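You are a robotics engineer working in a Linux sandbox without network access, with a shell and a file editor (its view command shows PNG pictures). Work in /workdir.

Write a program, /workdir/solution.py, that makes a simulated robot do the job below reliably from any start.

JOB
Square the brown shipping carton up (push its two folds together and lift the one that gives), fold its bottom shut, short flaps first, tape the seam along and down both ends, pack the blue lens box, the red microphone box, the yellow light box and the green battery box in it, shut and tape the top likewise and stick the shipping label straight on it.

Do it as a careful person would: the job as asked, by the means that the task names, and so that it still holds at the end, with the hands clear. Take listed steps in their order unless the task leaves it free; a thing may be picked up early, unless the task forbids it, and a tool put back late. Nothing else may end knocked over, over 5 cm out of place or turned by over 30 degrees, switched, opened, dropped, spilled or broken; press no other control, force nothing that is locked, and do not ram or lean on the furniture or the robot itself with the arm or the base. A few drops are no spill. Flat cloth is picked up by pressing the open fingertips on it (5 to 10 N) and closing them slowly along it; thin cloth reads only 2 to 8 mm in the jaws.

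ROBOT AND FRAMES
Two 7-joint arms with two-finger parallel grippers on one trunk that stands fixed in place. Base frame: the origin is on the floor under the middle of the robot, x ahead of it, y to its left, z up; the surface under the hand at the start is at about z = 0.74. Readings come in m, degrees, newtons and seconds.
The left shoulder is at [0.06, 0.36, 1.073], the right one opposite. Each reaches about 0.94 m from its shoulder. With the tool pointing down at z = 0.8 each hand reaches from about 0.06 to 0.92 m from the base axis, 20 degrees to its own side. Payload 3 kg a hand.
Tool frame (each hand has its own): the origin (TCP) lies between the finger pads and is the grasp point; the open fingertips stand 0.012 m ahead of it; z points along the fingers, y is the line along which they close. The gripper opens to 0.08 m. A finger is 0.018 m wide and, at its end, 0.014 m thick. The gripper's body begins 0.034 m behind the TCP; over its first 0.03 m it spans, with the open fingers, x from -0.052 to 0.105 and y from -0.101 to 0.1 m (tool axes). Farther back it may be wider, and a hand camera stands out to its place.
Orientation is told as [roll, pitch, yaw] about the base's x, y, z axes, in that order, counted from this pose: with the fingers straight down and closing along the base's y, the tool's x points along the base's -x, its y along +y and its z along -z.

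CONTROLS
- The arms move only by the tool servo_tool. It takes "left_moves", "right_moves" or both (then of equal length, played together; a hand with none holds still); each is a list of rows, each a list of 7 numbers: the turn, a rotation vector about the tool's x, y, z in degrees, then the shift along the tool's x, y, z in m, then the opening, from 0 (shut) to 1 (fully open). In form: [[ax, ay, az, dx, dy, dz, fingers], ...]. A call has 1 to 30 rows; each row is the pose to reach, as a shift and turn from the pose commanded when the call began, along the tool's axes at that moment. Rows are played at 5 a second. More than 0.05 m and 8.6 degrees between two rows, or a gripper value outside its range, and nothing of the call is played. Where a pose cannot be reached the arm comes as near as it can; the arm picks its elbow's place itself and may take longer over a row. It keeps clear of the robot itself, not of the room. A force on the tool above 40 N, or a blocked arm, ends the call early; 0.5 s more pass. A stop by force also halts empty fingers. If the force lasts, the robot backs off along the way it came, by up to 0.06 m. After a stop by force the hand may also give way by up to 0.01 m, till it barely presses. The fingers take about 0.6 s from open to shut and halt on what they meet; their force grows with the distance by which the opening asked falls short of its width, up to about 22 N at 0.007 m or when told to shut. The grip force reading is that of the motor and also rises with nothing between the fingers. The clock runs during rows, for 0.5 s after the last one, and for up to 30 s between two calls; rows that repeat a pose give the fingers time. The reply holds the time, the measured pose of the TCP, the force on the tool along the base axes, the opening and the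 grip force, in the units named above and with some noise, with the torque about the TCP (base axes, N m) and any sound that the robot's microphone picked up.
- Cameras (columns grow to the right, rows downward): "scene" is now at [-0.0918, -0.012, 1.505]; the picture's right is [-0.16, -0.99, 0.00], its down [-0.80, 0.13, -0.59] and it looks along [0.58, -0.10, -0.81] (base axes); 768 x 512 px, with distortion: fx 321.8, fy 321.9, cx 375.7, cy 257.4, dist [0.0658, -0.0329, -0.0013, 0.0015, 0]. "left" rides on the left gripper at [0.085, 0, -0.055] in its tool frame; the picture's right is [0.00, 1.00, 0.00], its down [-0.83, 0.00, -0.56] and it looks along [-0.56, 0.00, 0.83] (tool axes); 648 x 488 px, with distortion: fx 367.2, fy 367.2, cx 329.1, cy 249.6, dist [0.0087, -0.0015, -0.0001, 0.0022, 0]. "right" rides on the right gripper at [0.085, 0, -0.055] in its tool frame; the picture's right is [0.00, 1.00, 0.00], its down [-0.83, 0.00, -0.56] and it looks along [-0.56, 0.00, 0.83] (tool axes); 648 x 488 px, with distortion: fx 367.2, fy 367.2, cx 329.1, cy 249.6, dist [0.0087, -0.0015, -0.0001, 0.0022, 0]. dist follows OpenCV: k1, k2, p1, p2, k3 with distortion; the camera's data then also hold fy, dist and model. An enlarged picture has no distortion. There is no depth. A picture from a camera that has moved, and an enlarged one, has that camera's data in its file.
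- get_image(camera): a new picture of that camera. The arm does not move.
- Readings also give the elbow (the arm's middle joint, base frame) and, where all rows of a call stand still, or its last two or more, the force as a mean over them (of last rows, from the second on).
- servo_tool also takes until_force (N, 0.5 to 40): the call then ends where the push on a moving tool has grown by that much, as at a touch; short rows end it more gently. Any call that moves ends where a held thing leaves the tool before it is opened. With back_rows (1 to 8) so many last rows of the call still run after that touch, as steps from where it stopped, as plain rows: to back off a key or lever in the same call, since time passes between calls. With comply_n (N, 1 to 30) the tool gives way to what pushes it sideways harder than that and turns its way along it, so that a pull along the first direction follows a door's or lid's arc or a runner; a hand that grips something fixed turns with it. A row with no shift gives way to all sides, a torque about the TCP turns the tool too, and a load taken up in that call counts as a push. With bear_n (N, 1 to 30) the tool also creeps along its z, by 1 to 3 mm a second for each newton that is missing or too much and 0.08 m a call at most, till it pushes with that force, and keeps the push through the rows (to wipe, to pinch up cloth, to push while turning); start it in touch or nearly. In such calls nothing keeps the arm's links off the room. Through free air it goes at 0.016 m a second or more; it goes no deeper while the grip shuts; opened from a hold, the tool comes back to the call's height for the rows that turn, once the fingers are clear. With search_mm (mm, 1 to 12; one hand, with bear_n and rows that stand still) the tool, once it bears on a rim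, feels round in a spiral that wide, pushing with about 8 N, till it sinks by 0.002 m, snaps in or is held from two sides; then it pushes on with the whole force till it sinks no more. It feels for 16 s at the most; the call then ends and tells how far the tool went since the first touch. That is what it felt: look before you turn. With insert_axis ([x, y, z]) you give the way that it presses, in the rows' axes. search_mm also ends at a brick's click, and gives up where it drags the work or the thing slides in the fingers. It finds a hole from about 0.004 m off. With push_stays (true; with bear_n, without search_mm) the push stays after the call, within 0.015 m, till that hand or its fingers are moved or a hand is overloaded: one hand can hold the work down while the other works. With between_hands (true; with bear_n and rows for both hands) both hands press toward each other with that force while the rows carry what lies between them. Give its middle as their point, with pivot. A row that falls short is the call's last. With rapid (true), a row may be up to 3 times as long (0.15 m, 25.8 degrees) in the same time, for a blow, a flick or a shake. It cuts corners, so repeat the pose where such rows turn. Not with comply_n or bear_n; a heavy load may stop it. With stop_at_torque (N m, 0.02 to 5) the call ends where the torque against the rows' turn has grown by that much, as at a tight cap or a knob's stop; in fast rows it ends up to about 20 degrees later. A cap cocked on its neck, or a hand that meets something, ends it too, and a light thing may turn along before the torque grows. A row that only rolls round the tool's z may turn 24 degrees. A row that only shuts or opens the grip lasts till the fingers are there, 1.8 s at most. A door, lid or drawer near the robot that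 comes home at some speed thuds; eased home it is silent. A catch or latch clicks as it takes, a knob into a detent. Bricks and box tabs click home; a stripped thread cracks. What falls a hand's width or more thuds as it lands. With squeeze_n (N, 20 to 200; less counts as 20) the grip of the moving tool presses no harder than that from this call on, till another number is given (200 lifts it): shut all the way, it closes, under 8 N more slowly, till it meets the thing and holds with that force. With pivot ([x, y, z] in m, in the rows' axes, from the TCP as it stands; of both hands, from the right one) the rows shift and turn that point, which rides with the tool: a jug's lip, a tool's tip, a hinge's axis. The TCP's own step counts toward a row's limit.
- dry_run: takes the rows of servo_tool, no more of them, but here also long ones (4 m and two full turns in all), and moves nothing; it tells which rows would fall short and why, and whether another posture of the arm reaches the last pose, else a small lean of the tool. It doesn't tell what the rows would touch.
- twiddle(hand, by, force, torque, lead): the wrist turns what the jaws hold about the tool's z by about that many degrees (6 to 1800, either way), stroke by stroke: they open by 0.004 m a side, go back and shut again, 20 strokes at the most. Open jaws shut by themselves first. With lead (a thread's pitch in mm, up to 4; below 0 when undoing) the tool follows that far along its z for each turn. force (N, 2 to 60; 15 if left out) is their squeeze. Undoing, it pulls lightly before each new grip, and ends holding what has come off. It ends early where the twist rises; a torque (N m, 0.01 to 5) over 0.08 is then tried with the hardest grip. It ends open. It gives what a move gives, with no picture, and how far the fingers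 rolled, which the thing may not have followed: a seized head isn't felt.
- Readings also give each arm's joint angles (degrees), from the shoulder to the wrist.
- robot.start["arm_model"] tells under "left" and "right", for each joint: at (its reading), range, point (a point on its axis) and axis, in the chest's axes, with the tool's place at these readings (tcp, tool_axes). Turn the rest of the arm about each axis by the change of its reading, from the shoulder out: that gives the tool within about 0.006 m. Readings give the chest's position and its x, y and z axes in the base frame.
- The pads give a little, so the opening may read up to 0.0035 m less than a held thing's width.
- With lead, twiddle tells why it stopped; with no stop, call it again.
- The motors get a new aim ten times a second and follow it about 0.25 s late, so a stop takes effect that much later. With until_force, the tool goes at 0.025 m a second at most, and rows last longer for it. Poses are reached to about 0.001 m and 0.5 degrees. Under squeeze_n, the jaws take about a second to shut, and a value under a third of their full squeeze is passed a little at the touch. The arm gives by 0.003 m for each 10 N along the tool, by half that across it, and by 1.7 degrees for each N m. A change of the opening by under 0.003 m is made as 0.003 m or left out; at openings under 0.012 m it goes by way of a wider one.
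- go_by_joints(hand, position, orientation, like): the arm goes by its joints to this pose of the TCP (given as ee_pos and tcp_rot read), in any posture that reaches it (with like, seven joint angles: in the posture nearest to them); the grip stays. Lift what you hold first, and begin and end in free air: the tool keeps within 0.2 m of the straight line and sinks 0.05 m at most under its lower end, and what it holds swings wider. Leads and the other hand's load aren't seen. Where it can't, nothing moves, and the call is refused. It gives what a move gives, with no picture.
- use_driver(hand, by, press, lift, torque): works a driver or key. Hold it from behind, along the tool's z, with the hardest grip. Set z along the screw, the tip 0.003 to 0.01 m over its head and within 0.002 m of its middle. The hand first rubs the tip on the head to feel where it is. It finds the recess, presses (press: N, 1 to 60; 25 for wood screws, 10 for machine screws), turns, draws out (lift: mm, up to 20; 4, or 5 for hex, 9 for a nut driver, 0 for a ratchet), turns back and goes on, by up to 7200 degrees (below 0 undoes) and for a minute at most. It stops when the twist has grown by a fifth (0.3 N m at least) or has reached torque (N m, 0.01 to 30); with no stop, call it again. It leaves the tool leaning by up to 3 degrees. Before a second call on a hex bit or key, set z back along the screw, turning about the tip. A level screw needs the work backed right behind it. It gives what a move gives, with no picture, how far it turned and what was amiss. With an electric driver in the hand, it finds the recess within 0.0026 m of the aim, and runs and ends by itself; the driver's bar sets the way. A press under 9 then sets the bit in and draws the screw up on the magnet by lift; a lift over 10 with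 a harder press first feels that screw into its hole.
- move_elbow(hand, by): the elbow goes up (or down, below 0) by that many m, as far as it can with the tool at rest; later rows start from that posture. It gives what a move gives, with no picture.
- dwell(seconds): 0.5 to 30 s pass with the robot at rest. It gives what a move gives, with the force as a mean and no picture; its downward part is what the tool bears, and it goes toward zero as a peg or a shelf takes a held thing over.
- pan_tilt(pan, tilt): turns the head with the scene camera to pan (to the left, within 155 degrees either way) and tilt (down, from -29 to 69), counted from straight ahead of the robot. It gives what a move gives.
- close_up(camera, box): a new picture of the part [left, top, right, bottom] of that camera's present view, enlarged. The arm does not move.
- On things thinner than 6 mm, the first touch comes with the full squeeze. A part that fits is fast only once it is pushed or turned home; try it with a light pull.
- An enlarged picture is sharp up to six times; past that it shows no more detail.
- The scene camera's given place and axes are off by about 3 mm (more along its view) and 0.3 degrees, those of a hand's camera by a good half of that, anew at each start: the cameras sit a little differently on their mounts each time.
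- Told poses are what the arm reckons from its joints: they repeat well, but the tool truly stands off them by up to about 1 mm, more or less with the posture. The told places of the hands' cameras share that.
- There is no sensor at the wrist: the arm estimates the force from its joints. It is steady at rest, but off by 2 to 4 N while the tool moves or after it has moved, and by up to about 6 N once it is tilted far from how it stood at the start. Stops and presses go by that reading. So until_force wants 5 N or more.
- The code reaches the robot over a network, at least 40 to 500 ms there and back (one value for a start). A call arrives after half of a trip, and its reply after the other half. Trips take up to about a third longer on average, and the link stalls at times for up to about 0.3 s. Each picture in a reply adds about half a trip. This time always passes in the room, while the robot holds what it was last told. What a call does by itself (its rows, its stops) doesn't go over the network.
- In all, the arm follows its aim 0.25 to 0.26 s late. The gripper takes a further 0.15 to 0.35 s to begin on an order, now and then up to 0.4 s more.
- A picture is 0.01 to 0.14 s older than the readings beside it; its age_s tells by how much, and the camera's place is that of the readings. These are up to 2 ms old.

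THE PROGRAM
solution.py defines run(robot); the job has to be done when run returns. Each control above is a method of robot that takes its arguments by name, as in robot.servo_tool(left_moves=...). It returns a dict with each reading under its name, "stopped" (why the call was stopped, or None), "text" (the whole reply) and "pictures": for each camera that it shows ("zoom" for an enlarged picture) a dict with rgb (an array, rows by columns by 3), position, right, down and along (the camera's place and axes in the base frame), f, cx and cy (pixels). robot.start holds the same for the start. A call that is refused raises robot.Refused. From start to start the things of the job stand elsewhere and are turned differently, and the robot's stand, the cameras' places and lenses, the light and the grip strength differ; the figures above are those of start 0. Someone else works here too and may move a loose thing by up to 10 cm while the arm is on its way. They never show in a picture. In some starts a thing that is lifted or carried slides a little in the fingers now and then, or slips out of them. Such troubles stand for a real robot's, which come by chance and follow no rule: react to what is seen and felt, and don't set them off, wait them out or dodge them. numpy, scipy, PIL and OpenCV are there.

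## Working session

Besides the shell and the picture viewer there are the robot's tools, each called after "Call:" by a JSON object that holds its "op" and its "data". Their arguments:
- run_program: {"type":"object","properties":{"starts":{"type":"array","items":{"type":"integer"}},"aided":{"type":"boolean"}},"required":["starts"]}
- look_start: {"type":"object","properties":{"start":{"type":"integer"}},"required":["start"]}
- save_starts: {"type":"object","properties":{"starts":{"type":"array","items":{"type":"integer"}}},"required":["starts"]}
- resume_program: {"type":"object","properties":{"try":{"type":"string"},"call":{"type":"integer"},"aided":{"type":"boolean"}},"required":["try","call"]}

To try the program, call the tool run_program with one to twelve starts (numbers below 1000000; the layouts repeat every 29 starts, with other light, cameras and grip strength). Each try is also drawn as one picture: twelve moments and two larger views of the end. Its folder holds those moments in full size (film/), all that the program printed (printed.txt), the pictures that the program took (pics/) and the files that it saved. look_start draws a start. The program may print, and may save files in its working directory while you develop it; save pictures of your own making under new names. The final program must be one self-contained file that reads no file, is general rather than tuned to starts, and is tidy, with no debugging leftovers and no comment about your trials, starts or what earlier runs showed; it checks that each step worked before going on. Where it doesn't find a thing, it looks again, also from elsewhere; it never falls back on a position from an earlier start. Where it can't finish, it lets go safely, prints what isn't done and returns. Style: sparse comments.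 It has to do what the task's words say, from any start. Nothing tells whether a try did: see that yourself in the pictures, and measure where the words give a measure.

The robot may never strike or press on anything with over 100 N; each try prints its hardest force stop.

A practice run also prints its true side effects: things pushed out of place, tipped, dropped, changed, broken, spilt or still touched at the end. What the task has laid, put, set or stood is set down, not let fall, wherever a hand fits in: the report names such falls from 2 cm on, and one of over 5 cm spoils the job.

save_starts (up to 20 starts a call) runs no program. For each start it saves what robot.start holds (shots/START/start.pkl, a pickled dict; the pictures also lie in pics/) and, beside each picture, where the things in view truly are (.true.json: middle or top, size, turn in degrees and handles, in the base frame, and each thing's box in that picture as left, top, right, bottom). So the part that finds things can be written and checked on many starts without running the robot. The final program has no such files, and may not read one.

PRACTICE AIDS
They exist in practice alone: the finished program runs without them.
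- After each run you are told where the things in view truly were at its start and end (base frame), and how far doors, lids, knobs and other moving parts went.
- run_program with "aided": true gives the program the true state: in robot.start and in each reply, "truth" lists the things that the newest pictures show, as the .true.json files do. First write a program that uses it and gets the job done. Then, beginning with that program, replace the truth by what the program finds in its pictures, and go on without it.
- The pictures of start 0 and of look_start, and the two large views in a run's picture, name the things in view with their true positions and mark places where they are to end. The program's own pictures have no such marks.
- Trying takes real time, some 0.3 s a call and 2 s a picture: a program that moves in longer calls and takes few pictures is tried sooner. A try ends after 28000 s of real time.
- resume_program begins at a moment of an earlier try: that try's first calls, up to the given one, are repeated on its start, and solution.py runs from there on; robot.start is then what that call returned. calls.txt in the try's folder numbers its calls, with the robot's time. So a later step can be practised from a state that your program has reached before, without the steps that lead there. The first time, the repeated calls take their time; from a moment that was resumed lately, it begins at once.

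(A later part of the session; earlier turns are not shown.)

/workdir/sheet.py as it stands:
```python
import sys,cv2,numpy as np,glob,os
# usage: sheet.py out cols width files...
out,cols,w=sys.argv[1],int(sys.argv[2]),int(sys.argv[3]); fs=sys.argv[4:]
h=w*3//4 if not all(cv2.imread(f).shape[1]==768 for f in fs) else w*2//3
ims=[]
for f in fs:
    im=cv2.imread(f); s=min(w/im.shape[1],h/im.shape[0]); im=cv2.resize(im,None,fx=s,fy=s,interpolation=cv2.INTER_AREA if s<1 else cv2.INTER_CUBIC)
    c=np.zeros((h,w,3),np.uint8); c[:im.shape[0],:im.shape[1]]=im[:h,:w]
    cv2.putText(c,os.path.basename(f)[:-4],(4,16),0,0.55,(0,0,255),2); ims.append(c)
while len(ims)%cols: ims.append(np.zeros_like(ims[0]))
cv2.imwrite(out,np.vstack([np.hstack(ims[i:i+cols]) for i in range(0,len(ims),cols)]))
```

```bash
cd /workdir && sed -n 1,330p src/d_job.py
```

```text
def diagonal(angle):
    """The distance between the two folds of the carton when it is opened by this angle."""
    return math.sqrt(LENGTH ** 2 + WIDTH ** 2 + 2 * LENGTH * WIDTH * cos(angle)) + CARD * sin(angle / 2)


def on_flap(box, out, long, angle, reach, lean, inside=False):
    """Open fingertips side by side on a flap that is folded inward by angle, reach from its crease."""
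    crease = box.at + out * ((WIDTH if long else LENGTH) + CARD) / 2 - (0 if long else CARD) * UP
    along, face = UP * cos(angle) - out * sin(angle), out * cos(angle) + UP * sin(angle)
    R = leaning(out, lean)
    return crease + reach * along + (-TIP if inside else TIP) * face - 0.005 * R[:, 2], R, 1.0


def pressing(point, R, opening=1.0):
    return point - TIP * R[:, 2], R, opening


def gun_pose(box, back, height, handle, slid=0.0, aside=0.0):
    """The hand that holds the gun's roller back from the carton's middle, above its top, the handle raised so far."""
    travel = -box.ahead
    along, across = travel * cos(handle) + UP * sin(handle), UP * cos(handle) - travel * sin(handle)
    roller = box.at + back * travel - aside * box.left + (height + 0.003) * UP
    return roller + along * (GUN_ROLLER[0] + slid) - across * GUN_ROLLER[1], axes(np.cross(along, across), across)


def pinching(spot):
    """The hand that holds the label by its near end, the jaws sloping down ahead."""
    R = leaning(-spot.ahead, 42, -spot.left)
    return turn(R[:, 1] * np.sign(R[2, 1]), -45) @ R


def watching(spot):
    """The hand that looks at the label, ready to pinch it."""
    return spot.at - 0.085 * spot.ahead + 0.06 * spot.left + 0.11 * UP, pinching(spot), 0.5


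class Job:
    def __init__(self, robot):
        self.rig = Rig(robot)
        self.arms = self.left, self.right = self.rig.arms
        self.box = self.gun_place = None

    # Looking

    def above(self, spot, z, lean=20, span=0.19):
        """Both hands over a spot, their cameras looking in from either side."""
        return {a: (level(spot.at, z) + a.side * span * spot.left, leaning(a.side * spot.left, lean), 1.0) for a in self.arms}

    def rise(self):
        self.rig.both({a: (level(a.p, max(a.p[2], 1.1)),) for a in self.arms}, speed=0.15, may_stop=True)

    def stand_back(self, span=0.4):
        self.rise()
        self.rig.both(self.above(Spot(vec(0.45, 0, 0), 0), 1.15, 10, span), hold=1, slack=0.05)

    def seek(self, model, spot, *stations, twist=0.0):
        """Come near a thing through these stations, looking from each; follow it if it has been moved."""
        for attempt in range(4):
            for station in stations:
                guess, poses = spot, station(spot)
                if station is stations[0]:
                    self.rig.ready(poses, twist=twist)
                else:
                    self.rig.both(poses, hold=1)
                views = [self.rig.picture(arm.name) for arm in poses]
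                spot = model.find(views, guess)
                if spot is None or spot.apart(guess) > 0.03 or abs(spot.yaw - guess.yaw) > 15:
                    break
            else:
                if model is CARTON:
                    self.views = views
                return spot
            if spot is None:
                self.stand_back(0.4 + 0.04 * attempt)
                spot = model.find([self.rig.head_view(guess.at, 0.35)], guess, 0.4) or guess
        raise Failed("the %s was not found" % model.name)

    def look(self, box):
        self.box = self.seek(CARTON, box, lambda spot: self.above(spot, spot.at[2] + 0.19))
        return self.box

    def find_label(self, guess):
        self.label = self.seek(LABEL, guess, lambda spot: {self.right: self.above(spot, 1.02, 0, 0.04)[self.right]})

    def park(self, arm):
        self.rig.go(arm, self.above(self.box, self.box.at[2] + 0.22, span=0.32)[arm])

    def survey(self):
        def bench(label):
            return Spot(level(label.at, TABLE) + 0.41 * label.left, label.yaw)

        def find(model, guess, radius):
            spot = model.find([view], guess, radius)
            check(spot, "the %s was not found" % model.name)
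            return spot

        for attempt, (aside, span) in enumerate(((0.0, 0.4), (-0.2, 0.5), (0.2, 0.5))):
            self.stand_back(span)
            view = self.rig.head_view(vec(0.55, aside, TABLE), 0.42 + abs(aside))
            try:
                flat = self.flat = find(FLAT, Spot(vec(0.55, 0, TABLE), 0), 0.5)
                gun = self.gun = find(GUN, Spot(level(flat.at, GUN_HEIGHT) - vec(0, 0.3, 0), 0), 0.3)
                tray = level(flat.at, TRAY_FLOOR) + vec(0, 0.33, 0)
                self.goods = {item.name: find(item_model(item), Lying(tray, 0, item.size), 0.3) for item in ITEMS}
                break
            except Failed:
                if attempt == 2:
                    raise
        self.rig.calibrate()
        guess = Spot(level(gun.at + 0.0885 * gun.ahead - 0.106 * gun.left, LABEL_HEIGHT), gun.yaw)
        self.find_label(guess)
        self.bench = bench(self.label)
        self.backstop = self.bench.at[0] + backstop(view, bench(guess) if guess.apart(self.label) < 0.03 else self.bench)

    def on_bench(self, x, z):
        return level(self.bench.at + self.bench.ahead * (x - self.bench.at[0]) / self.bench.ahead[0], z)

    def work_place(self, rim):
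        """Where the right arm can draw the gun along the seam, clear of what stands behind."""
        at = self.on_bench(min(0.55, self.backstop - (0.19 if rim == HIGH_RIM else 0.225), self.bench.at[0] - 0.01), rim)
        at[1] = np.clip(0.04 + 0.4 * (0.55 - at[0]), at[1] - 0.04, at[1] + 0.11)
        return Spot(at, 0.0)

    # Squaring up

    def slide_flat(self, flat, goal):
        def press(spot, heights):
            return {a: (level(spot.at, z) + a.side * 0.115 * spot.left, leaning(a.side * spot.left, a.side * 6), 1.0) for a, z in zip(self.arms, heights)}

        heights = TABLE + 0.0215, TABLE + 0.0255
        self.rig.both(raised(press(flat, heights), 0.03))
        self.rig.bear(press(flat, heights), 9)
        heights = [a.p[2] for a in self.arms]
        self.rig.both(*[press(flat.toward(goal, k / 3), heights) for k in (1, 2, 3)], speed=0.08, spin=15, hold=1)
        self.rig.both(raised(press(goal, heights), 0.03), speed=0.1)

    def by_folds(self, spot, angle, push, heights, tilts, roll=0):
        """The fingertips in the carton's two folds."""
        span = math.sqrt(diagonal(angle) ** 2 - (heights[0] - heights[1]) ** 2)
        folds = [level(spot.at, TABLE + h) + a.side * span / 2 * spot.left for a, h in zip(self.arms, heights)]
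        poses = {}
        for arm, fold, other, tilt in zip(self.arms, folds, folds[::-1], tilts):
            R = turn(spot.left, roll) @ leaning(arm.side * spot.left, tilt)
            poses[arm] = (fold + push * unit(other - fold) - R @ vec(-0.009, 0, TIP), R, 0.6)
        return poses

    def squeeze(self, spot):
        return (self.left.force - self.right.force) @ spot.left / 2

    @contextmanager
    def carrying(self):
        """Should the work with both hands fail, lower the carton till it rests and part the hands."""
        try:
            yield
        except Failed:
            self.rig.both({a: (a.p - max(0.0, min(0.14, a.p[2] - 0.76)) * UP,) for a in self.arms}, speed=0.025, until_force=TOUCH, may_stop=True)
            apart = unit(level(self.left.p - self.right.p, 0))
            self.rig.both({a: (a.p + 0.02 * a.side * apart,) for a in self.arms}, speed=0.04, may_stop=True)
            raise

    def lay_out(self):
        """Slide the flat carton to where there is room for the fingers at both folds."""
        back = np.clip(self.bench.at[0] - 0.38, 0.125, 0.15)
        goal = Spot(self.bench.at - back * self.bench.ahead + 0.005 * self.bench.left, self.bench.yaw)
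        for _ in range(4):
            flat = self.flat = self.seek(FLAT, self.flat, lambda spot: self.above(replace(spot, at=spot.at + 0.03 * spot.ahead), 0.98, 10))
            if abs((flat.at - goal.at) @ goal.left) < 0.008 and flat.apart(goal) < 0.02 and abs(flat.yaw - goal.yaw) < 4:
                return flat
            self.slide_flat(flat, goal)
            self.flat = goal
        raise Failed("the flat carton would not slide into place")

    def square_up(self):
        if self.box is None:
            flat = self.lay_out()
            with self.carrying():
                self.open_up(flat)
                box = self.stand_up(flat)
            self.look(box)
        check(abs(self.box.shear) < 12, "the carton does not stand square")

    def open_up(self, flat):
        rig = self.rig
        low, upright = (0.0015, 0.007), (0, -8)
        beside = self.by_folds(flat, 0, -0.008, low, upright)
        rig.both(raised(beside, 0.03), slack=0.03)
        rig.both(beside, speed=0.06, hold=1)
        free, push = self.squeeze(flat), 0.009
        for _ in range(3):
            rig.both(self.by_folds(flat, 0, push, low, upright), speed=0.012, hold=1)
            missing = 26 - (self.squeeze(flat) - free)
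            if abs(missing) < 2.5:
                break
            push += np.clip(0.0004 * missing, -0.003, 0.003)
        check(missing < 12, "the fingers missed the carton's folds")
        rig.both(self.by_folds(flat, 0, push, (0.0215, low[1]), upright), speed=0.01)
        rig.both(self.by_folds(flat, 10, 0.010, (0.04, low[1]), upright), self.by_folds(flat, 15, 0.007, (0.06, low[1]), upright), speed=0.03)
        rig.both(self.by_folds(flat, 20, 0.005, (0.09, 0.03), (0, 0)), self.by_folds(flat, 32, 0.003, (0.13, 0.12), (10, 10)), speed=0.025, spin=8, hold=1)
        check(self.squeeze(flat) - free < 15, "the carton did not open")

    def stand_up(self, flat):
        """Turn the opened carton bottom up in the air, fold it past square so that it springs back square, set it down."""
        def held(spot, angle, height=0.2, tilt=85, roll=90, push=0.003):
            return self.by_folds(spot, angle, push, (height, height), (tilt, tilt), roll)

        rig = self.rig
        x = min(0.56, self.bench.at[0] - 0.03, self.backstop - 0.18)
        middle = Spot(self.on_bench(min(x, self.bench.at[0] - 0.07), TABLE), flat.yaw)
        place = Spot(self.on_bench(x, TABLE), -27.0)
        rig.both(held(flat.toward(middle, 0.5), 40, 0.17, 20, 0), held(middle, 45, tilt=45, roll=0), speed=0.05, spin=12)
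        rig.both(*[held(middle, 45, tilt=tilt, roll=0) for tilt in (65, 85)], speed=0.05, spin=20)
        rig.both(*[held(middle, 50, roll=roll) for roll in (30, 60, 90)], speed=0.05, spin=30)
        rig.both(*[held(middle.toward(place, max(0, angle - 80) / 56), angle, 0.2 - 0.04 * (angle - 50) / 86, push=0.002)
                   for angle in range(66, 137, 14)], speed=0.05, spin=20, hold=2)
        rig.both(held(place, 128, 0.15), held(place, 118, 0.133), speed=0.04, hold=1)
        rig.both(*[held(place, angle, 0.133, push=0.002) for angle in (100, 85, 68)], speed=0.05, hold=1)
        rig.both(held(place, 60, 0.2), held(place, 55, 0.24))
        return Box(level(place.at, HIGH_RIM), place.yaw + 54)

    # Folding

    def fold_short_flaps(self):
        """Crease them far past flat, so that they stay down."""
        rig, box = self.rig, self.box
        ends = {self.left: box.ahead, self.right: -box.ahead}

        def short(angle, reach, lean):
            poses = {}
            for arm, out in ends.items():
                R = leaning(out, lean * (1.3 if arm is self.left else 0.5), arm.side * box.left)
                along, face = UP * cos(angle) - out * sin(angle), out * cos(angle) + UP * sin(angle)
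                finger = R @ vec(0, -0.047 * np.sign(R[:, 1] @ out), 0.005)
                poses[arm] = (box.at + out * LENGTH / 2 + reach * along + TIP * face - finger, R, 1.0)
            return poses

        def creased(gap):
            return {a: (box.at + out * (LENGTH / 2 + 0.04 - gap) - 0.022 * UP, leaning(out, 0, a.side * box.left), 1.0)
                    for a, out in ends.items()}

        rig.both(raised(short(-15, 0.06, 0), 0.1), short(-15, 0.06, 0))
        way = [short(*a) for a in ((10, 0.06, 0), (30, 0.06, 10), (45, 0.058, 20), (60, 0.052, 28), (75, 0.045, 28), (90, 0.04, 28),
                                   (105, 0.039, 28), (120, 0.038, 28), (140, 0.035, 20), (155, 0.032, 8))]
        rig.both(*way, creased(0.012), speed=0.05, spin=25)
        rig.both(creased(0.001), speed=0.02, hold=2)
        rig.both(*way[:3:-1], speed=0.08)
        rig.both(raised(way[4], 0.1), raised(short(0, 0.06, 0), 0.1))
        check(min(self.look(replace(box, flaps=(0, 0, 93, 93))).flaps[2:]) > 25, "a short flap is still up")

    def fold_long_flaps(self):
        rig, box = self.rig, self.box
        rig.both(raised(self.long_flaps(box, -20, 0.06, 15), 0.05), self.long_flaps(box, -20, 0.06, 15))
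        rig.both(*[self.long_flaps(box, angle, 0.055, 20 + angle / 5) for angle in (0, 15, 30, 45, 60, 75, 88)], speed=0.05, hold=2)
        self.leave_flaps(box)

    def long_flaps(self, box, angle, reach, lean, inside=False):
        return {a: on_flap(box, a.side * box.left, True, angle, reach, lean, inside) for a in self.arms}

    def leave_flaps(self, box):
        self.rig.both(self.long_flaps(box, 60, 0.06, 35), self.long_flaps(box, 25, 0.07, 30), speed=0.12)
        flaps = self.look(replace(box, flaps=(43, 43, 90, 90))).flaps
        check(min(flaps[:2]) > 25 and min(flaps[2:]) > 45, "the flaps are not folded in")

    def spread_flaps(self):
        rig, box = self.rig, self.box
        inside = [self.long_flaps(box, angle, 0.06, 20, True) for angle in (8, -10, -30, -50, -70, -85)]
        rig.both(raised(inside[0], 0.08))
        rig.both(inside[0], speed=0.1)
        rig.both(*inside[1:], speed=0.06, hold=1)
        rig.both(inside[3], self.long_flaps(box, -20, 0.075, 20, True), raised(self.long_flaps(box, -20, 0.075, 20, True), 0.05), speed=0.15)
        check(max(self.look(replace(box, flaps=(-41, -41, 0, 0))).flaps[:2]) < -20, "the long flaps are in the way")

    def fold_top(self):
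        rig, box, left, right = self.rig, self.look(self.box), self.left, self.right

        def short(angle, reach):
            return {left: on_flap(box, -box.ahead, False, angle * 1.035, reach, max(0, angle / 14)),
                    right: on_flap(box, box.ahead, False, angle, reach, 20 + angle / 10)}

        def long(arm, angle, reach=0.058, lean=45):
            return on_flap(box, arm.side * box.left, True, angle, reach, lean)

        def fold_long(arm):
            p, R, g = long(arm, -55, 0.062, 50)
            rig.go(arm, (p + 0.03 * arm.side * box.left + 0.09 * UP, R, g), (p + 0.03 * arm.side * box.left + 0.02 * UP,), (p,), speed=0.15)
            rig.go(arm, *[long(arm, angle) for angle in (-35, -15, 0, 20, 40, 55)], speed=0.06, hold=1)

        check(max(box.flaps[:2]) < -20, "the long flaps are in the way")
        halfway = self.above(Spot(box.at, box.yaw + 45), box.at[2] + 0.19, 5, 0.16)
        rig.ready(halfway, twist=15)
        rig.ready({right: raised(short(-10, 0.06), 0.08)[right]}, twist=30)
        rig.ready({left: raised(short(-10, 0.06), 0.08)[left]})
        rig.both(short(-10, 0.06), speed=0.1)
        way = [short(*a) for a in ((10, 0.055), (30, 0.055), (50, 0.055), (70, 0.052), (90, 0.045), (103, 0.04), (112, 0.036))]
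        rig.both(*way, speed=0.06, hold=1)
        rig.both(way[4], way[3], short(45, 0.06), raised(short(30, 0.06), 0.08), speed=0.15)
        hold = pressing(box.at + 0.04 * box.left - 0.006 * UP, leaning(box.left, 8))
        rig.both(halfway, {left: (hold[0] + 0.1 * UP, hold[1]), right: self.above(box, box.at[2] + 0.16, 30)[right]})
        rig.go(left, hold, speed=0.05, hold=2)
        fold_long(right)
        rig.go(left, (hold[0] + 0.09 * UP + 0.02 * box.left,), speed=0.12)
        fold_long(left)
        rig.both(*[self.long_flaps(box, angle, 0.055, 40) for angle in (72, 89)], speed=0.06, hold=2)
        self.leave_flaps(box)

    # Carrying

    def clasp(self, spot, z, push, tilt, roll=0):
        """The open fingertips of both hands on the long walls."""
        poses = {}
        for arm in self.arms:
            out, Q = arm.side * spot.left, turn(spot.left, roll)
            R, flat = Q @ leaning(out, tilt), Q @ leaning(out, 90)
            edge = vec(0.009 if tilt > 90 else -0.009, 0, 0)
            wall = level(spot.at, z) + out * (WIDTH / 2 + CARD - push)
            poses[arm] = (wall + flat @ edge - R @ (edge + vec(0, 0, TIP)), R, 1.0)
        return poses

    def take_by_walls(self, box, z, tilt):
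        self.rig.ready(raised(self.clasp(box, z, -0.04, tilt), 0.13))
        self.rig.both(self.clasp(box, z, -0.03, tilt), self.clasp(box, z, -0.01, tilt), speed=0.12)
        free = self.squeeze(box)
        self.rig.both(self.clasp(box, z, 0.005, tilt), speed=0.02, hold=2)
        check(self.squeeze(box) - free > 4, "the hands missed the carton")

    def carry_to(self, place):
        rig, box, tilt = self.rig, self.box, 28
        z, lift = box.at[2] - 0.042, 0.015 if box.at[2] == HIGH_RIM else 0.001
        self.take_by_walls(box, z, tilt)
        with self.carrying():
            rig.both(*[self.clasp(box.toward(place, k / 4), z + lift, 0.005, tilt) for k in range(5)], speed=0.07, spin=15)
```

```bash
cd /workdir && sed -n 330,650p src/d_job.py
```

```text
            rig.both(*[self.clasp(box.toward(place, k / 4), z + lift, 0.005, tilt) for k in range(5)], speed=0.07, spin=15)
        rig.both(self.clasp(place, z, 0.005, tilt), speed=0.012, hold=1, may_stop=True)
        rig.both(self.clasp(place, z, -0.01, tilt), speed=0.04)
        rig.both(self.clasp(place, z + 0.03, -0.03, tilt), self.clasp(place, z + 0.15, -0.05, tilt))
        self.look(replace(box, at=place.at, yaw=place.yaw))

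    def turn_over(self):
        rig, box = self.rig, self.box
        place = Spot(self.on_bench(min(0.535 - self.bench.at[1] / 4, self.work_place(LOW_RIM).at[0]), LOW_RIM), 0.0)
        if box.at[2] == HIGH_RIM:
            self.take_by_walls(box, HIGH_RIM - 0.054, 50)
            z = TABLE + 0.057
            with self.carrying():
                rig.both(self.clasp(box, 0.94, 0.005, 50), speed=0.08)
                rig.both(*[self.clasp(box, 0.94, 0.005, tilt) for tilt in (60, 70, 80, 90)], spin=25)
                rig.both(*[self.clasp(box, 0.94, 0.005, 90, roll) for roll in range(30, 181, 30)], spin=30)
                self.box = Box(place.at, place.yaw)
                rig.both(self.clasp(box, 0.94, 0.005, 100, 180), self.clasp(place, 0.94, 0.005, 115, 180), speed=0.08, spin=25)
                rig.both(self.clasp(place, z + 0.012, 0.005, 115, 180), speed=0.08, hold=1)
            rig.both(self.clasp(place, z + 0.001, 0.005, 115, 180), speed=0.01, hold=2, may_stop=True)
            rig.both(self.clasp(place, z, -0.01, 115, 180), self.clasp(place, z + 0.05, -0.04, 115, 180), speed=0.08)
            rig.both(self.clasp(place, 1.02, -0.1, 115, 180), {a: (None, leaning(a.side * place.left, 40, -place.ahead)) for a in self.arms})
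            self.look(self.box)
        check(max(self.box.flaps) < 20, "the carton does not stand open")

    # Taping

    def pick(self, arm, grasp, width, name):
        """Close on a thing that is this wide; grasp gives the hand's pose at a height over it."""
        rig, opening = self.rig, grasp(0.0)[2]
        rig.go(arm, grasp(0.0), speed=0.025, hold=1, until_force=TOUCH)
        rig.grip(arm, 0.0)
        if abs(arm.width - width) > 0.005:
            rig.grip(arm, 0.08 * opening)
            raise Failed("the grip on the %s missed" % name)

    def put_back(self, arm, grasp, height):
        rig = self.rig
        rig.go(arm, grasp(height)[:2], grasp(0.04)[:2], speed=0.15, spin=30, slack=0.03)
        rig.go(arm, grasp(0.0)[:2], speed=0.02, hold=1, until_force=TOUCH, may_stop=True)
        rig.grip(arm, 0.08 * grasp(0.0)[2])
        rig.go(arm, grasp(0.2), slack=0.03)

    def meets_feeder(self, back, width):
        """Whether something this wide, coming down so far back on the gun's handle, meets the label or its feeder."""
        points = grid(self.gun, vec(-0.02, 0.02) - back, np.linspace(-width / 2, width / 2, 21)) - self.label.at
        return ((np.abs(points @ self.label.ahead - 0.015) < 0.075) & (np.abs(points @ self.label.left) < 0.06)).any()

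    def pull_gun(self):
        """Slide the gun away from the feeder by the top of its handle, the hand's body passing over the label."""
        rig, arm, gun, label = self.rig, self.right, self.gun, self.label
        back = next((back for back in (0.0, 0.03, 0.06) if not self.meets_feeder(back, 0.09)), 0.09)

        def grasp(spot, lift):
            return spot.at - back * spot.ahead + (0.016 + lift) * UP, leaning(-spot.ahead, 0), 0.5

        rig.go(arm, grasp(gun, 0.045), speed=0.1, slack=0.02)
        self.pick(arm, partial(grasp, gun), GUN_HANDLE, GUN.name)
        self.gun = Spot(level(label.at - 0.093 * label.ahead + 0.11 * label.left, GUN_HEIGHT), label.yaw)
        rig.go(arm, *[grasp(gun.toward(self.gun, k / 3), 0.0)[:2] for k in (1, 2, 3)], speed=0.04, spin=15, hold=2, may_stop=True)
        rig.grip(arm, 0.04)
        rig.go(arm, (arm.p + 0.1 * UP,))

    def tape(self):
        rig, arm = self.rig, self.right

        def grasp(gun, lift):
            return gun.at + lift * UP, leaning(-gun.ahead, 0), 0.6

        place = self.work_place(self.box.at[2])
        for _ in range(2):
            if self.box.apart(place) > 0.01 or abs(self.box.yaw) > 3:
                self.carry_to(place)
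        over, near = (lambda spot, lift=lift: {arm: grasp(spot, lift)} for lift in (0.15, 0.05))
        rig.go(arm, grasp(self.gun, max(0.15, arm.p[2] - GUN_HEIGHT)))
        for _ in range(3):
            self.gun = self.seek(GUN, self.gun, over)
            if not self.meets_feeder(0.0, 0.2):
                break
            self.pull_gun()
        self.gun = self.seek(GUN, self.gun, over, near)
        self.pick(arm, partial(grasp, self.gun), GUN_HANDLE, GUN.name)
        self.gun_place = self.gun_place or self.gun  # It goes back here, even if it slips out and lands elsewhere.
        self.handle = handle_widths(rig.picture(arm.name))
        height = 0.05
        try:
            rig.go(arm, grasp(self.gun, height)[:1], speed=0.05)
            self.gun_droop()
            height = 0.33
            rig.go(arm, grasp(self.gun, 0.3)[:1], speed=0.06)
            self.gun = self.gun_place
            self.draw_tape()
        finally:
            if arm.width > GUN_HANDLE / 2:
                self.put_back(arm, partial(grasp, self.gun), height)
        self.gun_place = None
        self.inspect_tape()

    def gun_droop(self):
        """How far the roller has sunk away from the hand, as the handle's rear came nearer to the camera."""
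        rear, front = handle_widths(self.rig.picture(self.right.name)) / self.handle - 1
        check(-0.07 < min(rear, front) and max(rear, front) < 0.14, "the tape gun has slid in the fingers")
        return 0.13 * max(0.0, rear)

    def inspect_tape(self):
        rig, box = self.rig, self.look(replace(self.box, flaps=(90, 90, 90, 90)))
        check(min(box.flaps[:2]) > 58, "the tape does not hold the flaps")
        for arm, end in zip(self.arms, (1, -1)):
            home = arm.p, arm.R
            rig.go(arm, (box.at + end * LENGTH / 2 * box.ahead + 0.11 * UP, leaning(end * box.ahead, 0)), hold=1, slack=0.03)
            view = rig.picture(arm.name)
            rig.go(arm, home, slack=0.03)
            check(min(tape_cover(view, box, end)) > 0.75, "the tape is incomplete")

    def draw_tape(self):
        rig, box, left, right = self.rig, self.box, self.left, self.right
        try:
            self.stroke()
        except Failed:
            for arm in (right, left):
                rig.go(arm, (arm.p + 0.12 * UP,), speed=0.05, may_stop=True)
            raise
        finally:
            rig.go(left, self.above(box, box.at[2] + 0.19)[left])
            rig.go(right, gun_pose(box, 0, 0.09, 90))

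    def stroke(self):
        """Roll up the far end, along the seam and down the near end and cut, while the left hand holds the carton."""
        rig, box, left, right = self.rig, self.box, self.left, self.right
        top, end, slid = box.at + 0.002 * UP, LENGTH / 2, 0.0

        def roll(*points, **options):
            rig.go(right, *[gun_pose(box, *point, slid, droop) for point in points], hold=1, **options)
            check(abs(right.width - GUN_HANDLE) < 0.005, "the tape gun is loose in the hand")

        across = pressing(top - 0.06 * box.ahead, leaning(-box.ahead, 20), 0.85)
        beside = pressing(top + 0.062 * box.left, leaning(box.left, 35))
        p, R = gun_pose(box, -end - 0.027, 0.1, 97)
        rig.move({right: [(p - 0.12 * box.left, R), (p,)],
                  left: [(across[0] + 0.16 * UP + 0.1 * box.left + 0.04 * box.ahead,) + across[1:], ()]}, speed=0.15, spin=30)
        rig.go(left, (across[0] + 0.13 * UP,), (across[0] + 0.07 * UP,))
        rig.bear({left: across}, 16)
        droop = self.gun_droop()
        roll((-end - 0.025, -0.04, 102), speed=0.08)
        # The handle gives in the jaws, so the roller bears on this wall only while it is pushed in and a little down.
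        for back, height in ((-end - 0.003, -0.045), (-end - 0.001, -0.032), (-end + 0.001, -0.012)):
            rig.heard.clear()
            for more in (0.0, 0.004, 0.008):
                roll((back + more - 0.006, height + 0.007, 102), (back + more, height + more / 4, 102), speed=0.025)
                if rig.hears("rip"):
                    break
        roll((-end - 0.002, 0.012, 102), (-end + 0.008, 0.017, 94), speed=0.025, spin=15)
        landing = gun_pose(box, -end + 0.008, 0.007, 94, aside=droop)
        rig.bear({right: landing}, 8)
        slid = (right.p - landing[0])[2]
        roll((-0.04, 0.007, 88), speed=0.04, spin=15)
        rig.go(left, (across[0] + 0.065 * UP,), (beside[0] + 0.075 * UP + 0.06 * box.left - 0.05 * box.ahead,),
               (beside[0] + 0.04 * UP + 0.02 * box.left,) + beside[1:])
        rig.bear({left: beside}, 16)
        roll((0.05, 0.007, 62), (end - 0.005, 0.007, 36), speed=0.05, spin=15)
        # The roller keeps wide of the edge, where it would wedge.
        roll((end + 0.002, 0.008, 34), (end + 0.014, 0.006, 24), (end + 0.019, -0.009, 14), speed=0.03, spin=20)
        roll((end + 0.009, -0.011, 14), (end + 0.0065, -0.043, 14), (end + 0.008, -0.043, 30), speed=0.025, spin=20)
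        rig.heard.clear()
        for handle, push in ((48, 0.003), (55, 0.006), (61, 0.009), (61, 0.014)):
            roll((end - push + 0.0255 * sin(handle) - 0.0113 * cos(handle), -0.043, handle), speed=0.03, spin=15)
            if rig.hears("snap"):
                break
        roll((end + 0.03, -0.042, handle), (end + 0.025, 0.06, 65), speed=0.08)
        rig.go(left, (left.p + 0.05 * UP,))

    # Packing

    def pack(self, item):
        rig, arm = self.rig, self.left

        def grasp(spot, lift):
            camera = spot.left if item.by_ends else spot.ahead if far else -spot.ahead
            return spot.at + (spot.size[2] + lift) * UP, leaning(-camera, item.lean, camera), min(1.0, (item.grip(spot) + 0.016) / 0.08)

        if is_packed(self.views, self.box, item):
            return
        spot = self.goods[item.name]
        far = spot.at[0] > 0.69
        self.park(self.right)
        rig.go(arm, grasp(spot, 0.2), slack=0.05)
        spot = self.goods[item.name] = self.seek(item_model(item), spot, *[lambda at, lift=lift: {arm: grasp(at, lift)} for lift in (0.12, 0.045)], twist=30)
        self.pick(arm, partial(grasp, spot), item.grip(spot), item.name)
        try:
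            rig.go(arm, grasp(spot, 0.03)[:1], speed=0.05)
            rig.go(arm, grasp(spot, 0.2)[:1], speed=0.15, slack=0.03)
            self.put_in(item, spot)
        except Failed:
            self.rise()
            if arm.g == 0 and arm.width > item.grip(spot) / 2:
                self.put_back(arm, partial(grasp, spot), 0.2)
            raise
        check(is_packed([rig.picture(arm.name)], self.box, item), "the %s is not in the carton" % item.name)

    def put_in(self, item, spot):
        rig, arm, box = self.rig, self.left, self.box
        ahead, left, height = item.place
        upright = leaning(-box.left, item.lean, box.left)
        over = box.at + left * box.left
        goal = level(over + ahead * box.ahead, TABLE + height + spot.size[2])
        if not item.tip:
            over = over + ahead * box.ahead
        rig.ready({arm: (over + 0.14 * UP, upright)}, twist=35)
        rig.go(arm, (over + 0.02 * UP,), speed=0.08)
        rig.go(arm, (goal, turn(box.left, item.tip) @ upright), speed=0.025, spin=15, hold=2, until_force=TOUCH, may_stop=True)
        check(arm.width > item.grip(spot) / 2 and arm.p[2] < goal[2] + 0.025, "the %s does not go in" % item.name)
        rig.grip(arm, item.grip(spot) + 0.012)
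        rig.go(arm, (arm.p + 0.02 * UP,), (over + 0.02 * UP, upright), (over + 0.14 * UP,), speed=0.08, spin=25)

    # Labelling

    def take_label(self):
        rig, arm = self.rig, self.right
        rig.go(arm, (self.box.at + 0.19 * UP - 0.06 * self.box.left, pinching(self.box), 0.5), (watching(self.label)[0] + 0.03 * UP,))
        try:
            label = self.label = self.seek(LABEL, self.label, lambda spot: {arm: watching(spot)})
        except Failed:
            self.find_label(self.label)
            raise
        bend = label.at + (LABEL_END - LABEL_SIZE[0] / 2) * label.ahead

        def lifting(angle, opening, below=0.0):
            """The lower pad under the label's free end, which is bent up by angle."""
            end = bend + LABEL_END * (UP * sin(angle) - label.ahead * cos(angle))
            along, across = label.ahead * cos(48) - UP * sin(48), label.ahead * sin(48) + UP * cos(48)
            return end + 0.005 * along + (opening / 2 - below) * across, pinching(label), opening / 0.08

        p, R, g = lifting(0, 0.04, 0.004)
        rig.go(arm, (p - 0.035 * label.ahead + 0.05 * UP, R, g), (p - 0.035 * label.ahead,))
        rig.go(arm, (p,), speed=0.05, hold=1)
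        rig.go(arm, *[lifting(*a) for a in ((0, 0.04), (16, 0.04), (32, 0.04), (40, 0.03), (45, 0.02), (48, 0.012), (50, 0.0))], speed=0.01, hold=4)
        rig.go(arm, (arm.p + 0.012 * label.ahead + 0.035 * UP,), (arm.p + 0.025 * label.ahead + 0.135 * UP,), speed=0.05, hold=2)

    def lay_label(self):
        rig, arm, box = self.rig, self.right, self.box
        place = Spot(box.at + 0.002 * UP - 0.04 * box.left - 0.03 * box.ahead, box.yaw)
        far = place.at + (LABEL_SIZE[0] / 2 - 0.004) * box.ahead

        def lay(back, height):
            return far - back * box.ahead + height * UP, pinching(box)

        self.park(self.left)
        self.take_label()
        for lowest in (0.024, 0.023, 0.023, 0.022):
            rig.go(arm, (*lay(0.067, 0.15), 0.0), lay(0.067, 0.12), speed=0.12, hold=4)
            rig.go(arm, lay(0.067, 0.085), lay(0.082, 0.055), lay(0.088, 0.038), speed=0.03)
            rig.go(arm, lay(0.093, lowest), speed=0.012, hold=5, may_stop=True)
            rig.grip(arm, 0.012)
            rig.go(arm, lay(0.125, 0.03), lay(0.15, 0.05), speed=0.025)
            rig.go(arm, lay(0.15, 0.11), watching(place), hold=1)
            label = LABEL.find([rig.picture(arm.name)], place, 0.0)
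            if label and label.apart(place) < 0.04:
                self.label = label
                return
        raise Failed("the label is not on the carton")

    def press_label(self):
        rig, arm, middle = self.rig, self.right, self.label.at
        R = leaning(-self.label.left, 0)
        self.park(self.left)
        rig.go(arm, (middle + 0.1 * UP, R, 1.0))
        for opening in (1.0, 0.52, 0.0):
            rig.go(arm, pressing(middle + 0.008 * UP, R, opening), speed=0.08, hold=3)
            rig.go(arm, pressing(middle - 0.003 * UP, R, opening), (None,), pressing(middle + 0.008 * UP, R, opening), speed=0.012, may_stop=True)
        rig.go(arm, (middle + 0.12 * UP,))
        box = self.look(self.box)
        label = LABEL.find(self.views, self.label, 0.0)
        check(label and abs(wrapped(label.yaw - box.yaw, 90)) < 8, "the label is not straight on the carton")

    def steps(self):
        return (("finding the things", self.survey), ("squaring the carton up", self.square_up),
                ("folding the bottom's short flaps", self.fold_short_flaps), ("folding the bottom's long flaps", self.fold_long_flaps),
                ("taping the bottom", self.tape), ("turning the carton over", self.turn_over), ("opening the top", self.spread_flaps),
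                *[("packing the " + item.name, partial(self.pack, item)) for item in ITEMS],
                ("folding the top shut", self.fold_top), ("taping the top", self.tape),
                ("laying the label on", self.lay_label), ("pressing the label down", self.press_label))

    def let_go(self):
        """Set down what a hand still holds, and lift both hands clear."""
        for arm in self.arms:
            if arm.g == 0 and arm.width > 0.01:
                self.rig.go(arm, (level(arm.p, TABLE),), speed=0.025, until_force=TOUCH, may_stop=True)
                self.rig.grip(arm, arm.width + 0.012)
        self.rise()
        self.rig.both({a: (None, None, 1.0) for a in self.arms}, hold=2)

    def attempt(self, step, tries=6):
        """Do a step, and again after a fresh look if it fails; returns the last trouble or None."""
        for again in range(tries):
            try:
                if again and self.box:
                    self.look(self.box)
                return step()
            except (Failed, self.rig.robot.Refused) as why:
                trouble = why
                with suppress(Failed):
                    self.let_go()
        return trouble


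def run(robot):
    job = Job(robot)
    steps = job.steps()
    for i, (_, step) in enumerate(steps):
        trouble = job.attempt(step)
        if trouble:
            print("Stopped: %s. Not done: %s." % (trouble, ", ".join(name for name, _ in steps[i:])))
            return
    print("The carton is packed, taped and labelled.")
```

```bash
cd /workdir && cat src/x_dbg.py; cat b.sh final.sh; ls runs/090_start333 runs/090_start333/pics; cat runs/090_start333/printed.txt; sed -n 1,45p runs/087_start333/calls.txt
```

```text
# ---- development only
import json, sys
np.set_printoptions(precision=4, suppress=True, linewidth=200)
LOG = open('log.txt', 'w'); LOOKS = open('looks.jsonl', 'w'); TR = {}; LASTPIC = []
def log(*a): print(*a, file=LOG, flush=True)
def short_name(n): return n.replace('brown shipping carton', 'C')
def summary(truth):
    out = []
    for t in truth:
        n = short_name(t['name'])
        if 'now' in t:
            if abs(t['now']) > 2.5 and n not in ('C back wall', 'C right wall'): out.append(''.join(w[0] for w in n.split()[1:]) + '=%.0f' % t['now'])
        elif 'centre' in t and 'yaw' in t:
            o = TR.get(n)
            if o is None or np.linalg.norm(np.subtract(o['centre'], t['centre'])) > 0.0025 or abs(o['yaw'] - t['yaw']) > 1.5 or abs(o['tilt'] - t['tilt']) > 1.5:
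                out.append('%s%s y%.0f t%.0f' % (n.split()[-2 if 'box' in n else -1], t['centre'], t['yaw'], t['tilt']))
            else: continue
        TR[n] = t
    return ' '.join(sorted(out))
_take = Rig.take
def take(self, reply):
    r = _take(self, reply); self.reply = reply
    f = sys._getframe(1); names = []
    while f:
        if isinstance(f.f_locals.get('self'), Job): names.append('%s:%d' % (f.f_code.co_name, f.f_lineno))
        f = f.f_back
    s = '#%s %.0fs %s ' % (getattr(self.robot, '_n', '?'), reply.get('time', 0), names[0] if names else '')
    if 'pictures' in reply and reply['pictures']: LASTPIC.append((getattr(self.robot, '_n', 0), list(reply['pictures'])))
    for a in self.arms:
        q = np.array(reply.get(a.name + '_joint angles', [0] * 7)); m = np.minimum(q - [-164, -99, -164, 6, -164, -33, -209], [164, 99, 164, 174, 164, 179, 119] - q)
        s += '%s%s F%s w%.0f %s' % (a.name[0].upper(), np.round(a.at, 3).tolist(), np.round(a.force).astype(int).tolist(), a.width * 1000, ('g%.0f ' % reply.get(a.name + '_gripper_force', 0) if 'pick' in s else '') + ('q%d!%d ' % (m.argmin() + 1, m.min()) if m.min() < 10 else ''))
    if not reply.get('pictures') or 'time' in reply:
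        log(s.replace(', ', ','), summary(reply.get('truth') or []).replace(', ', ','))
        log('   q', *[np.round(reply[a.name + '_joint angles']).astype(int).tolist() + np.round(reply[a.name + '_elbow'], 2).tolist() for a in self.arms])
    else: summary(reply.get('truth') or [])
    for l in reply.get('text', '').split('\n'):
        if l.strip() and not l.startswith(('left_', 'right_', 'time', 'chest', 'head', 'left joints', 'right joints', 'truth', 'stops so far')) and not reply.get('pictures'): log('   >', l[:260])
    return r
Rig.take = take
def T(rig, name):
    for t in rig.reply.get('truth') or []:
        if short_name(t['name']) == name: return t
    return TR.get(name)
RIG = []
def true_of(m, guess):
    rig = RIG[0]
    if m is FLAT:
        t = T(rig, 'C'); y = t['yaw'] + 90; return Spot(level(t['centre'], TABLE) - 0.08 * heading(y + 90), y)
    if m is GUN:
        t = T(rig, 'red tape gun'); y = t['yaw']; return Spot(level(t['centre'], GUN_HEIGHT) - 0.0285 * heading(y) - 0.0176 * heading(y + 90), y)
    if m is LABEL:
        t = T(rig, 'shipping label'); return Spot(vec(*t['centre']), t['yaw'] + 90)
    if m is CARTON:
        t = T(rig, 'C'); w = T(rig, 'C back wall'); return Spot(level((vec(*t['centre']) + vec(*w['centre'])) / 2, guess.at[2]), guess.yaw + wrapped(t['yaw'] - guess.yaw, 180))
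    t = T(rig, m.name); return Spot(vec(*t['centre']), wrapped(t['yaw'], 90))
def js(s): return None if s is None else {k: (np.asarray(v).tolist()) for k, v in s.__dict__.items()}
_find = Model.find
def find(self, views, guess, *a):
    r = _find(self, views, guess, *a)
    try: t = true_of(self, guess)
    except Exception: t = None
    print(json.dumps({'kind': self.name, 'guess': js(guess), 'found': js(r), 'true': js(t), 'score': self.score, 'pics': [v.n for v in views]}), file=LOOKS, flush=True)
    log('   SEE %s %.2f' % (self.name, self.score), 'NONE' if r is None else 'from guess %s err %s %s' % (Spot.since(r, guess).round(), t and Spot.since(r, t).round(1), (np.round(r.flaps), round(float(r.shear), 1)) if self is CARTON else 'ON SIDE' if isinstance(r, Lying) and r.size[1] < r.size[2] else ''))
    return r
Model.find = find
_vinit = View.__init__
def vinit(self, p): _vinit(self, p); self.n = LASTPIC[-1] if LASTPIC else None
View.__init__ = vinit
_taped = tape_cover
def tape_cover(*a): r = _taped(*a); log('   TAPE', np.round(r, 2)); return r
_packed = is_packed
def is_packed(*a): r = _packed(*a); log('   PACKED', a[2].colour, r); return r
_finit = Failed.__init__
def finit(self, *a): _finit(self, *a); log('   FAILED', *a); print('failed:', *a)
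Failed.__init__ = finit

CAM_AT, CAM_ALONG = vec(0.085, 0, -0.055), unit(vec(-0.562, 0, 0.827))
def view_pose(target, along, dist, y):
    along = unit(along); y = unit(np.asarray(y, float) - np.dot(y, along) * along)
    R = axes(along, y) @ axes(CAM_ALONG, vec(0, 1, 0)).T
    return np.asarray(target) - along * dist - R @ CAM_AT, R
def swing(rig, arm, p, R, like=None):
    rpy = Rotation.from_matrix(R @ DOWN_POSE).as_euler("xyz", degrees=True)
    rig.take(rig.robot.go_by_joints(hand=arm.name, position=[float(v) for v in p], orientation=[float(v) for v in rpy], **({} if like is None else {"like": [float(v) for v in like]}))); arm.sync()

import pickle, copy
STATES = {}; JOB = []
_jinit = Job.__init__
def jinit(self, robot): JOB.append(self); _jinit(self, robot); RIG.append(self.rig)
Job.__init__ = jinit
def dump(rig):
    if not JOB: return
    st = {k: (type(v).__name__, v.__dict__) if isinstance(v, Spot) else {n: s.__dict__ for n, s in v.items()} if k == 'goods' else v for k, v in JOB[0].__dict__.items() if isinstance(v, (Spot, float)) or k == 'goods'}
    with open('states.pkl', 'ab') as f: pickle.dump((getattr(rig.robot, '_n', 0), [(a.p, a.R, a.g) for a in rig.arms], st), f)
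_play = Rig.play
def play(self, *a): dump(self); return _play(self, *a)
Rig.play = play
def restore(robot, name, n, first=None):
    """state after log line #n"""
    job = Job(robot); f = open('/workdir/runs/%s/states.pkl' % name, 'rb')
    while True:
        k, arms, st = pickle.load(f)
        if k >= n: break
    for cam in ('left', 'right'):
        g = '/workdir/runs/%s/pics/000_%s' % (first or name, cam); d = json.load(open(g + '.json')); d['rgb'] = cv2.imread(g + '.png')[..., ::-1].copy(); job.rig.mounts[cam] = mount_error(View(d))
    for a, (p, R, g) in zip(job.arms, arms): a.p, a.R, a.g = p, R, g
    for k, v in st.items():
        setattr(job, k, {n: Lying(**{'size': [i.size for i in ITEMS if i.name == n][0], **d}) for n, d in v.items()} if k == 'goods' else globals()[v[0]](**v[1]) if isinstance(v, tuple) else v)
    return job

_run = run
def run(robot):
    try: _run(robot)
    finally:
        if QUIET: robot.pan_tilt(pan=150, tilt=-25); robot.get_image(camera='scene')
QUIET = True

_hm = handle_widths
def handle_widths(v):
    m = _hm(v); log('   GUN', m); return m
#!/bin/bash
# b.sh [extra files]: development build
cd /workdir; cat src/a_rig.py src/b_view.py $(ls src/c_*.py 2>/dev/null) src/d_job.py src/x_dbg.py "$@" > solution.py && python3 -m py_compile solution.py
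#!/bin/bash
# final.sh: the tidy build
cd /workdir; python3 - <<'P'
parts=[open('src/%s.py'%n).read().strip('\n') for n in ('a_rig','b_view','d_job')]
s='\n\n\n'.join(parts)+'\n'
s=s.replace('        self.score = best[1]\n','')
open('solution.py','w').write(s)
P
python3 -m py_compile solution.py; python3 -m pyflakes solution.py 2>&1 | head; wc -l solution.py
runs/090_start333:
calls.txt
film
film.png
log.txt
looks.jsonl
pics
printed.txt
solution.py
states.pkl

runs/090_start333/pics:
041_scene.json
041_scene.png
042_left.json
042_left.png
043_right.json
043_right.png
045_scene.json
045_scene.png
047_scene.json
047_scene.png
049_scene.json
049_scene.png
051_scene.json
051_scene.png
052_left.json
052_left.png
053_right.json
053_right.png
055_scene.json
055_scene.png
Spot(at=array([0.4303, 0.0642, 0.74  ]), yaw=0.277690713799459) 0.3480027485003982 0.34735500434695615 0.9405047158023306 0.9402786925802596
45 [0.429, 0.139, 0.908] 20 [0.429, 0.17, 0.984] 45.0 F [-1.8  1.3 -1.9] [-0.5 -4.1 -1.8] [array([0., 0., 0.]), array([0., 0., 0.])]
55 [0.428, 0.146, 0.918] 18 [0.428, 0.176, 0.982] 37.2 F [-0.4  0.8 -2.6] [-0.7 -3.8 -0.1] [array([-0.4, -0.6, -0.1]), array([-0.4,  0.1, -0.1])]
65 [0.429, 0.148, 0.917] 17 [0.428, 0.177, 0.978] 35.8 F [ 0.7  1.4 -2.5] [-0.1 -2.3 -1.3] [array([-0. , -0.5, -0.2]), array([ 0.3,  0.2, -1. ])]
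75 [0.427, 0.188, 0.76] 8 [0.428, 0.219, 0.793] 18.4 F [-0.3  0.9 -1.8] [ 1.  -2.2  0.9] [array([-0.6, -0.4, -0.7]), array([-0.3,  0.5, -0.1])]
85 [0.43, 0.187, 0.749] 4 [0.43, 0.217, 0.771] 11.7 F [-0.3  1.4 -1.7] [-1.3 -0.7 -1.9] [array([ 0. , -0.9,  0.4]), array([-0.2, -0.2,  0.5])]
1 1.3 s servo_tool
2 4.7 s servo_tool
3 6.0 s pan_tilt
4 6.2 s get_image
5 6.7 s close_up
6 7.6 s get_image
7 8.0 s get_image
8 10.0 s servo_tool
9 11.6 s go_by_joints
10 11.9 s get_image
11 14.5 s servo_tool
12 14.8 s get_image
13 15.2 s get_image
14 17.4 s servo_tool
15 18.6 s servo_tool
16 20.3 s servo_tool
17 21.6 s servo_tool
18 23.8 s servo_tool
19 24.9 s servo_tool
20 27.1 s servo_tool
21 28.5 s go_by_joints
22 28.8 s get_image
23 29.2 s get_image
24 31.4 s servo_tool
25 33.0 s servo_tool
26 35.5 s servo_tool
27 38.3 s servo_tool
28 40.7 s servo_tool
29 46.6 s servo_tool
30 50.8 s servo_tool
31 53.5 s servo_tool
32 57.3 s servo_tool
33 62.1 s servo_tool
34 64.0 s servo_tool
35 66.4 s servo_tool
36 68.0 s servo_tool
37 72.7 s servo_tool
38 74.2 s go_by_joints
39 76.0 s go_by_joints
40 76.3 s get_image
41 76.7 s get_image
42 80.8 s servo_tool
43 83.4 s servo_tool
44 84.7 s pan_tilt
45 85.0 s get_image
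```

```bash
cd /workdir && ./final.sh && python3 sheet.py /tmp/a.png 3 640 runs/090_start333/pics/041_scene.png runs/090_start333/pics/042_left.png runs/090_start333/pics/043_right.png runs/090_start333/pics/045_scene.png runs/090_start333/pics/047_scene.png runs/090_start333/pics/049_scene.png; ls runs | tail -30
```

```text
python3.13: No module named pyflakes
1265 solution.py
083_start322
084_start301
084_start304
084_start310
084_start312
084_start322
084_start323
085_start301
085_start304
085_start310
085_start322
086_start301
086_start304
086_start310
086_start322
087_start325
087_start326
087_start327
087_start328
087_start329
087_start330
087_start331
087_start332
087_start333
087_start334
087_start335
087_start336
088_start333
089_start333
090_start333
```

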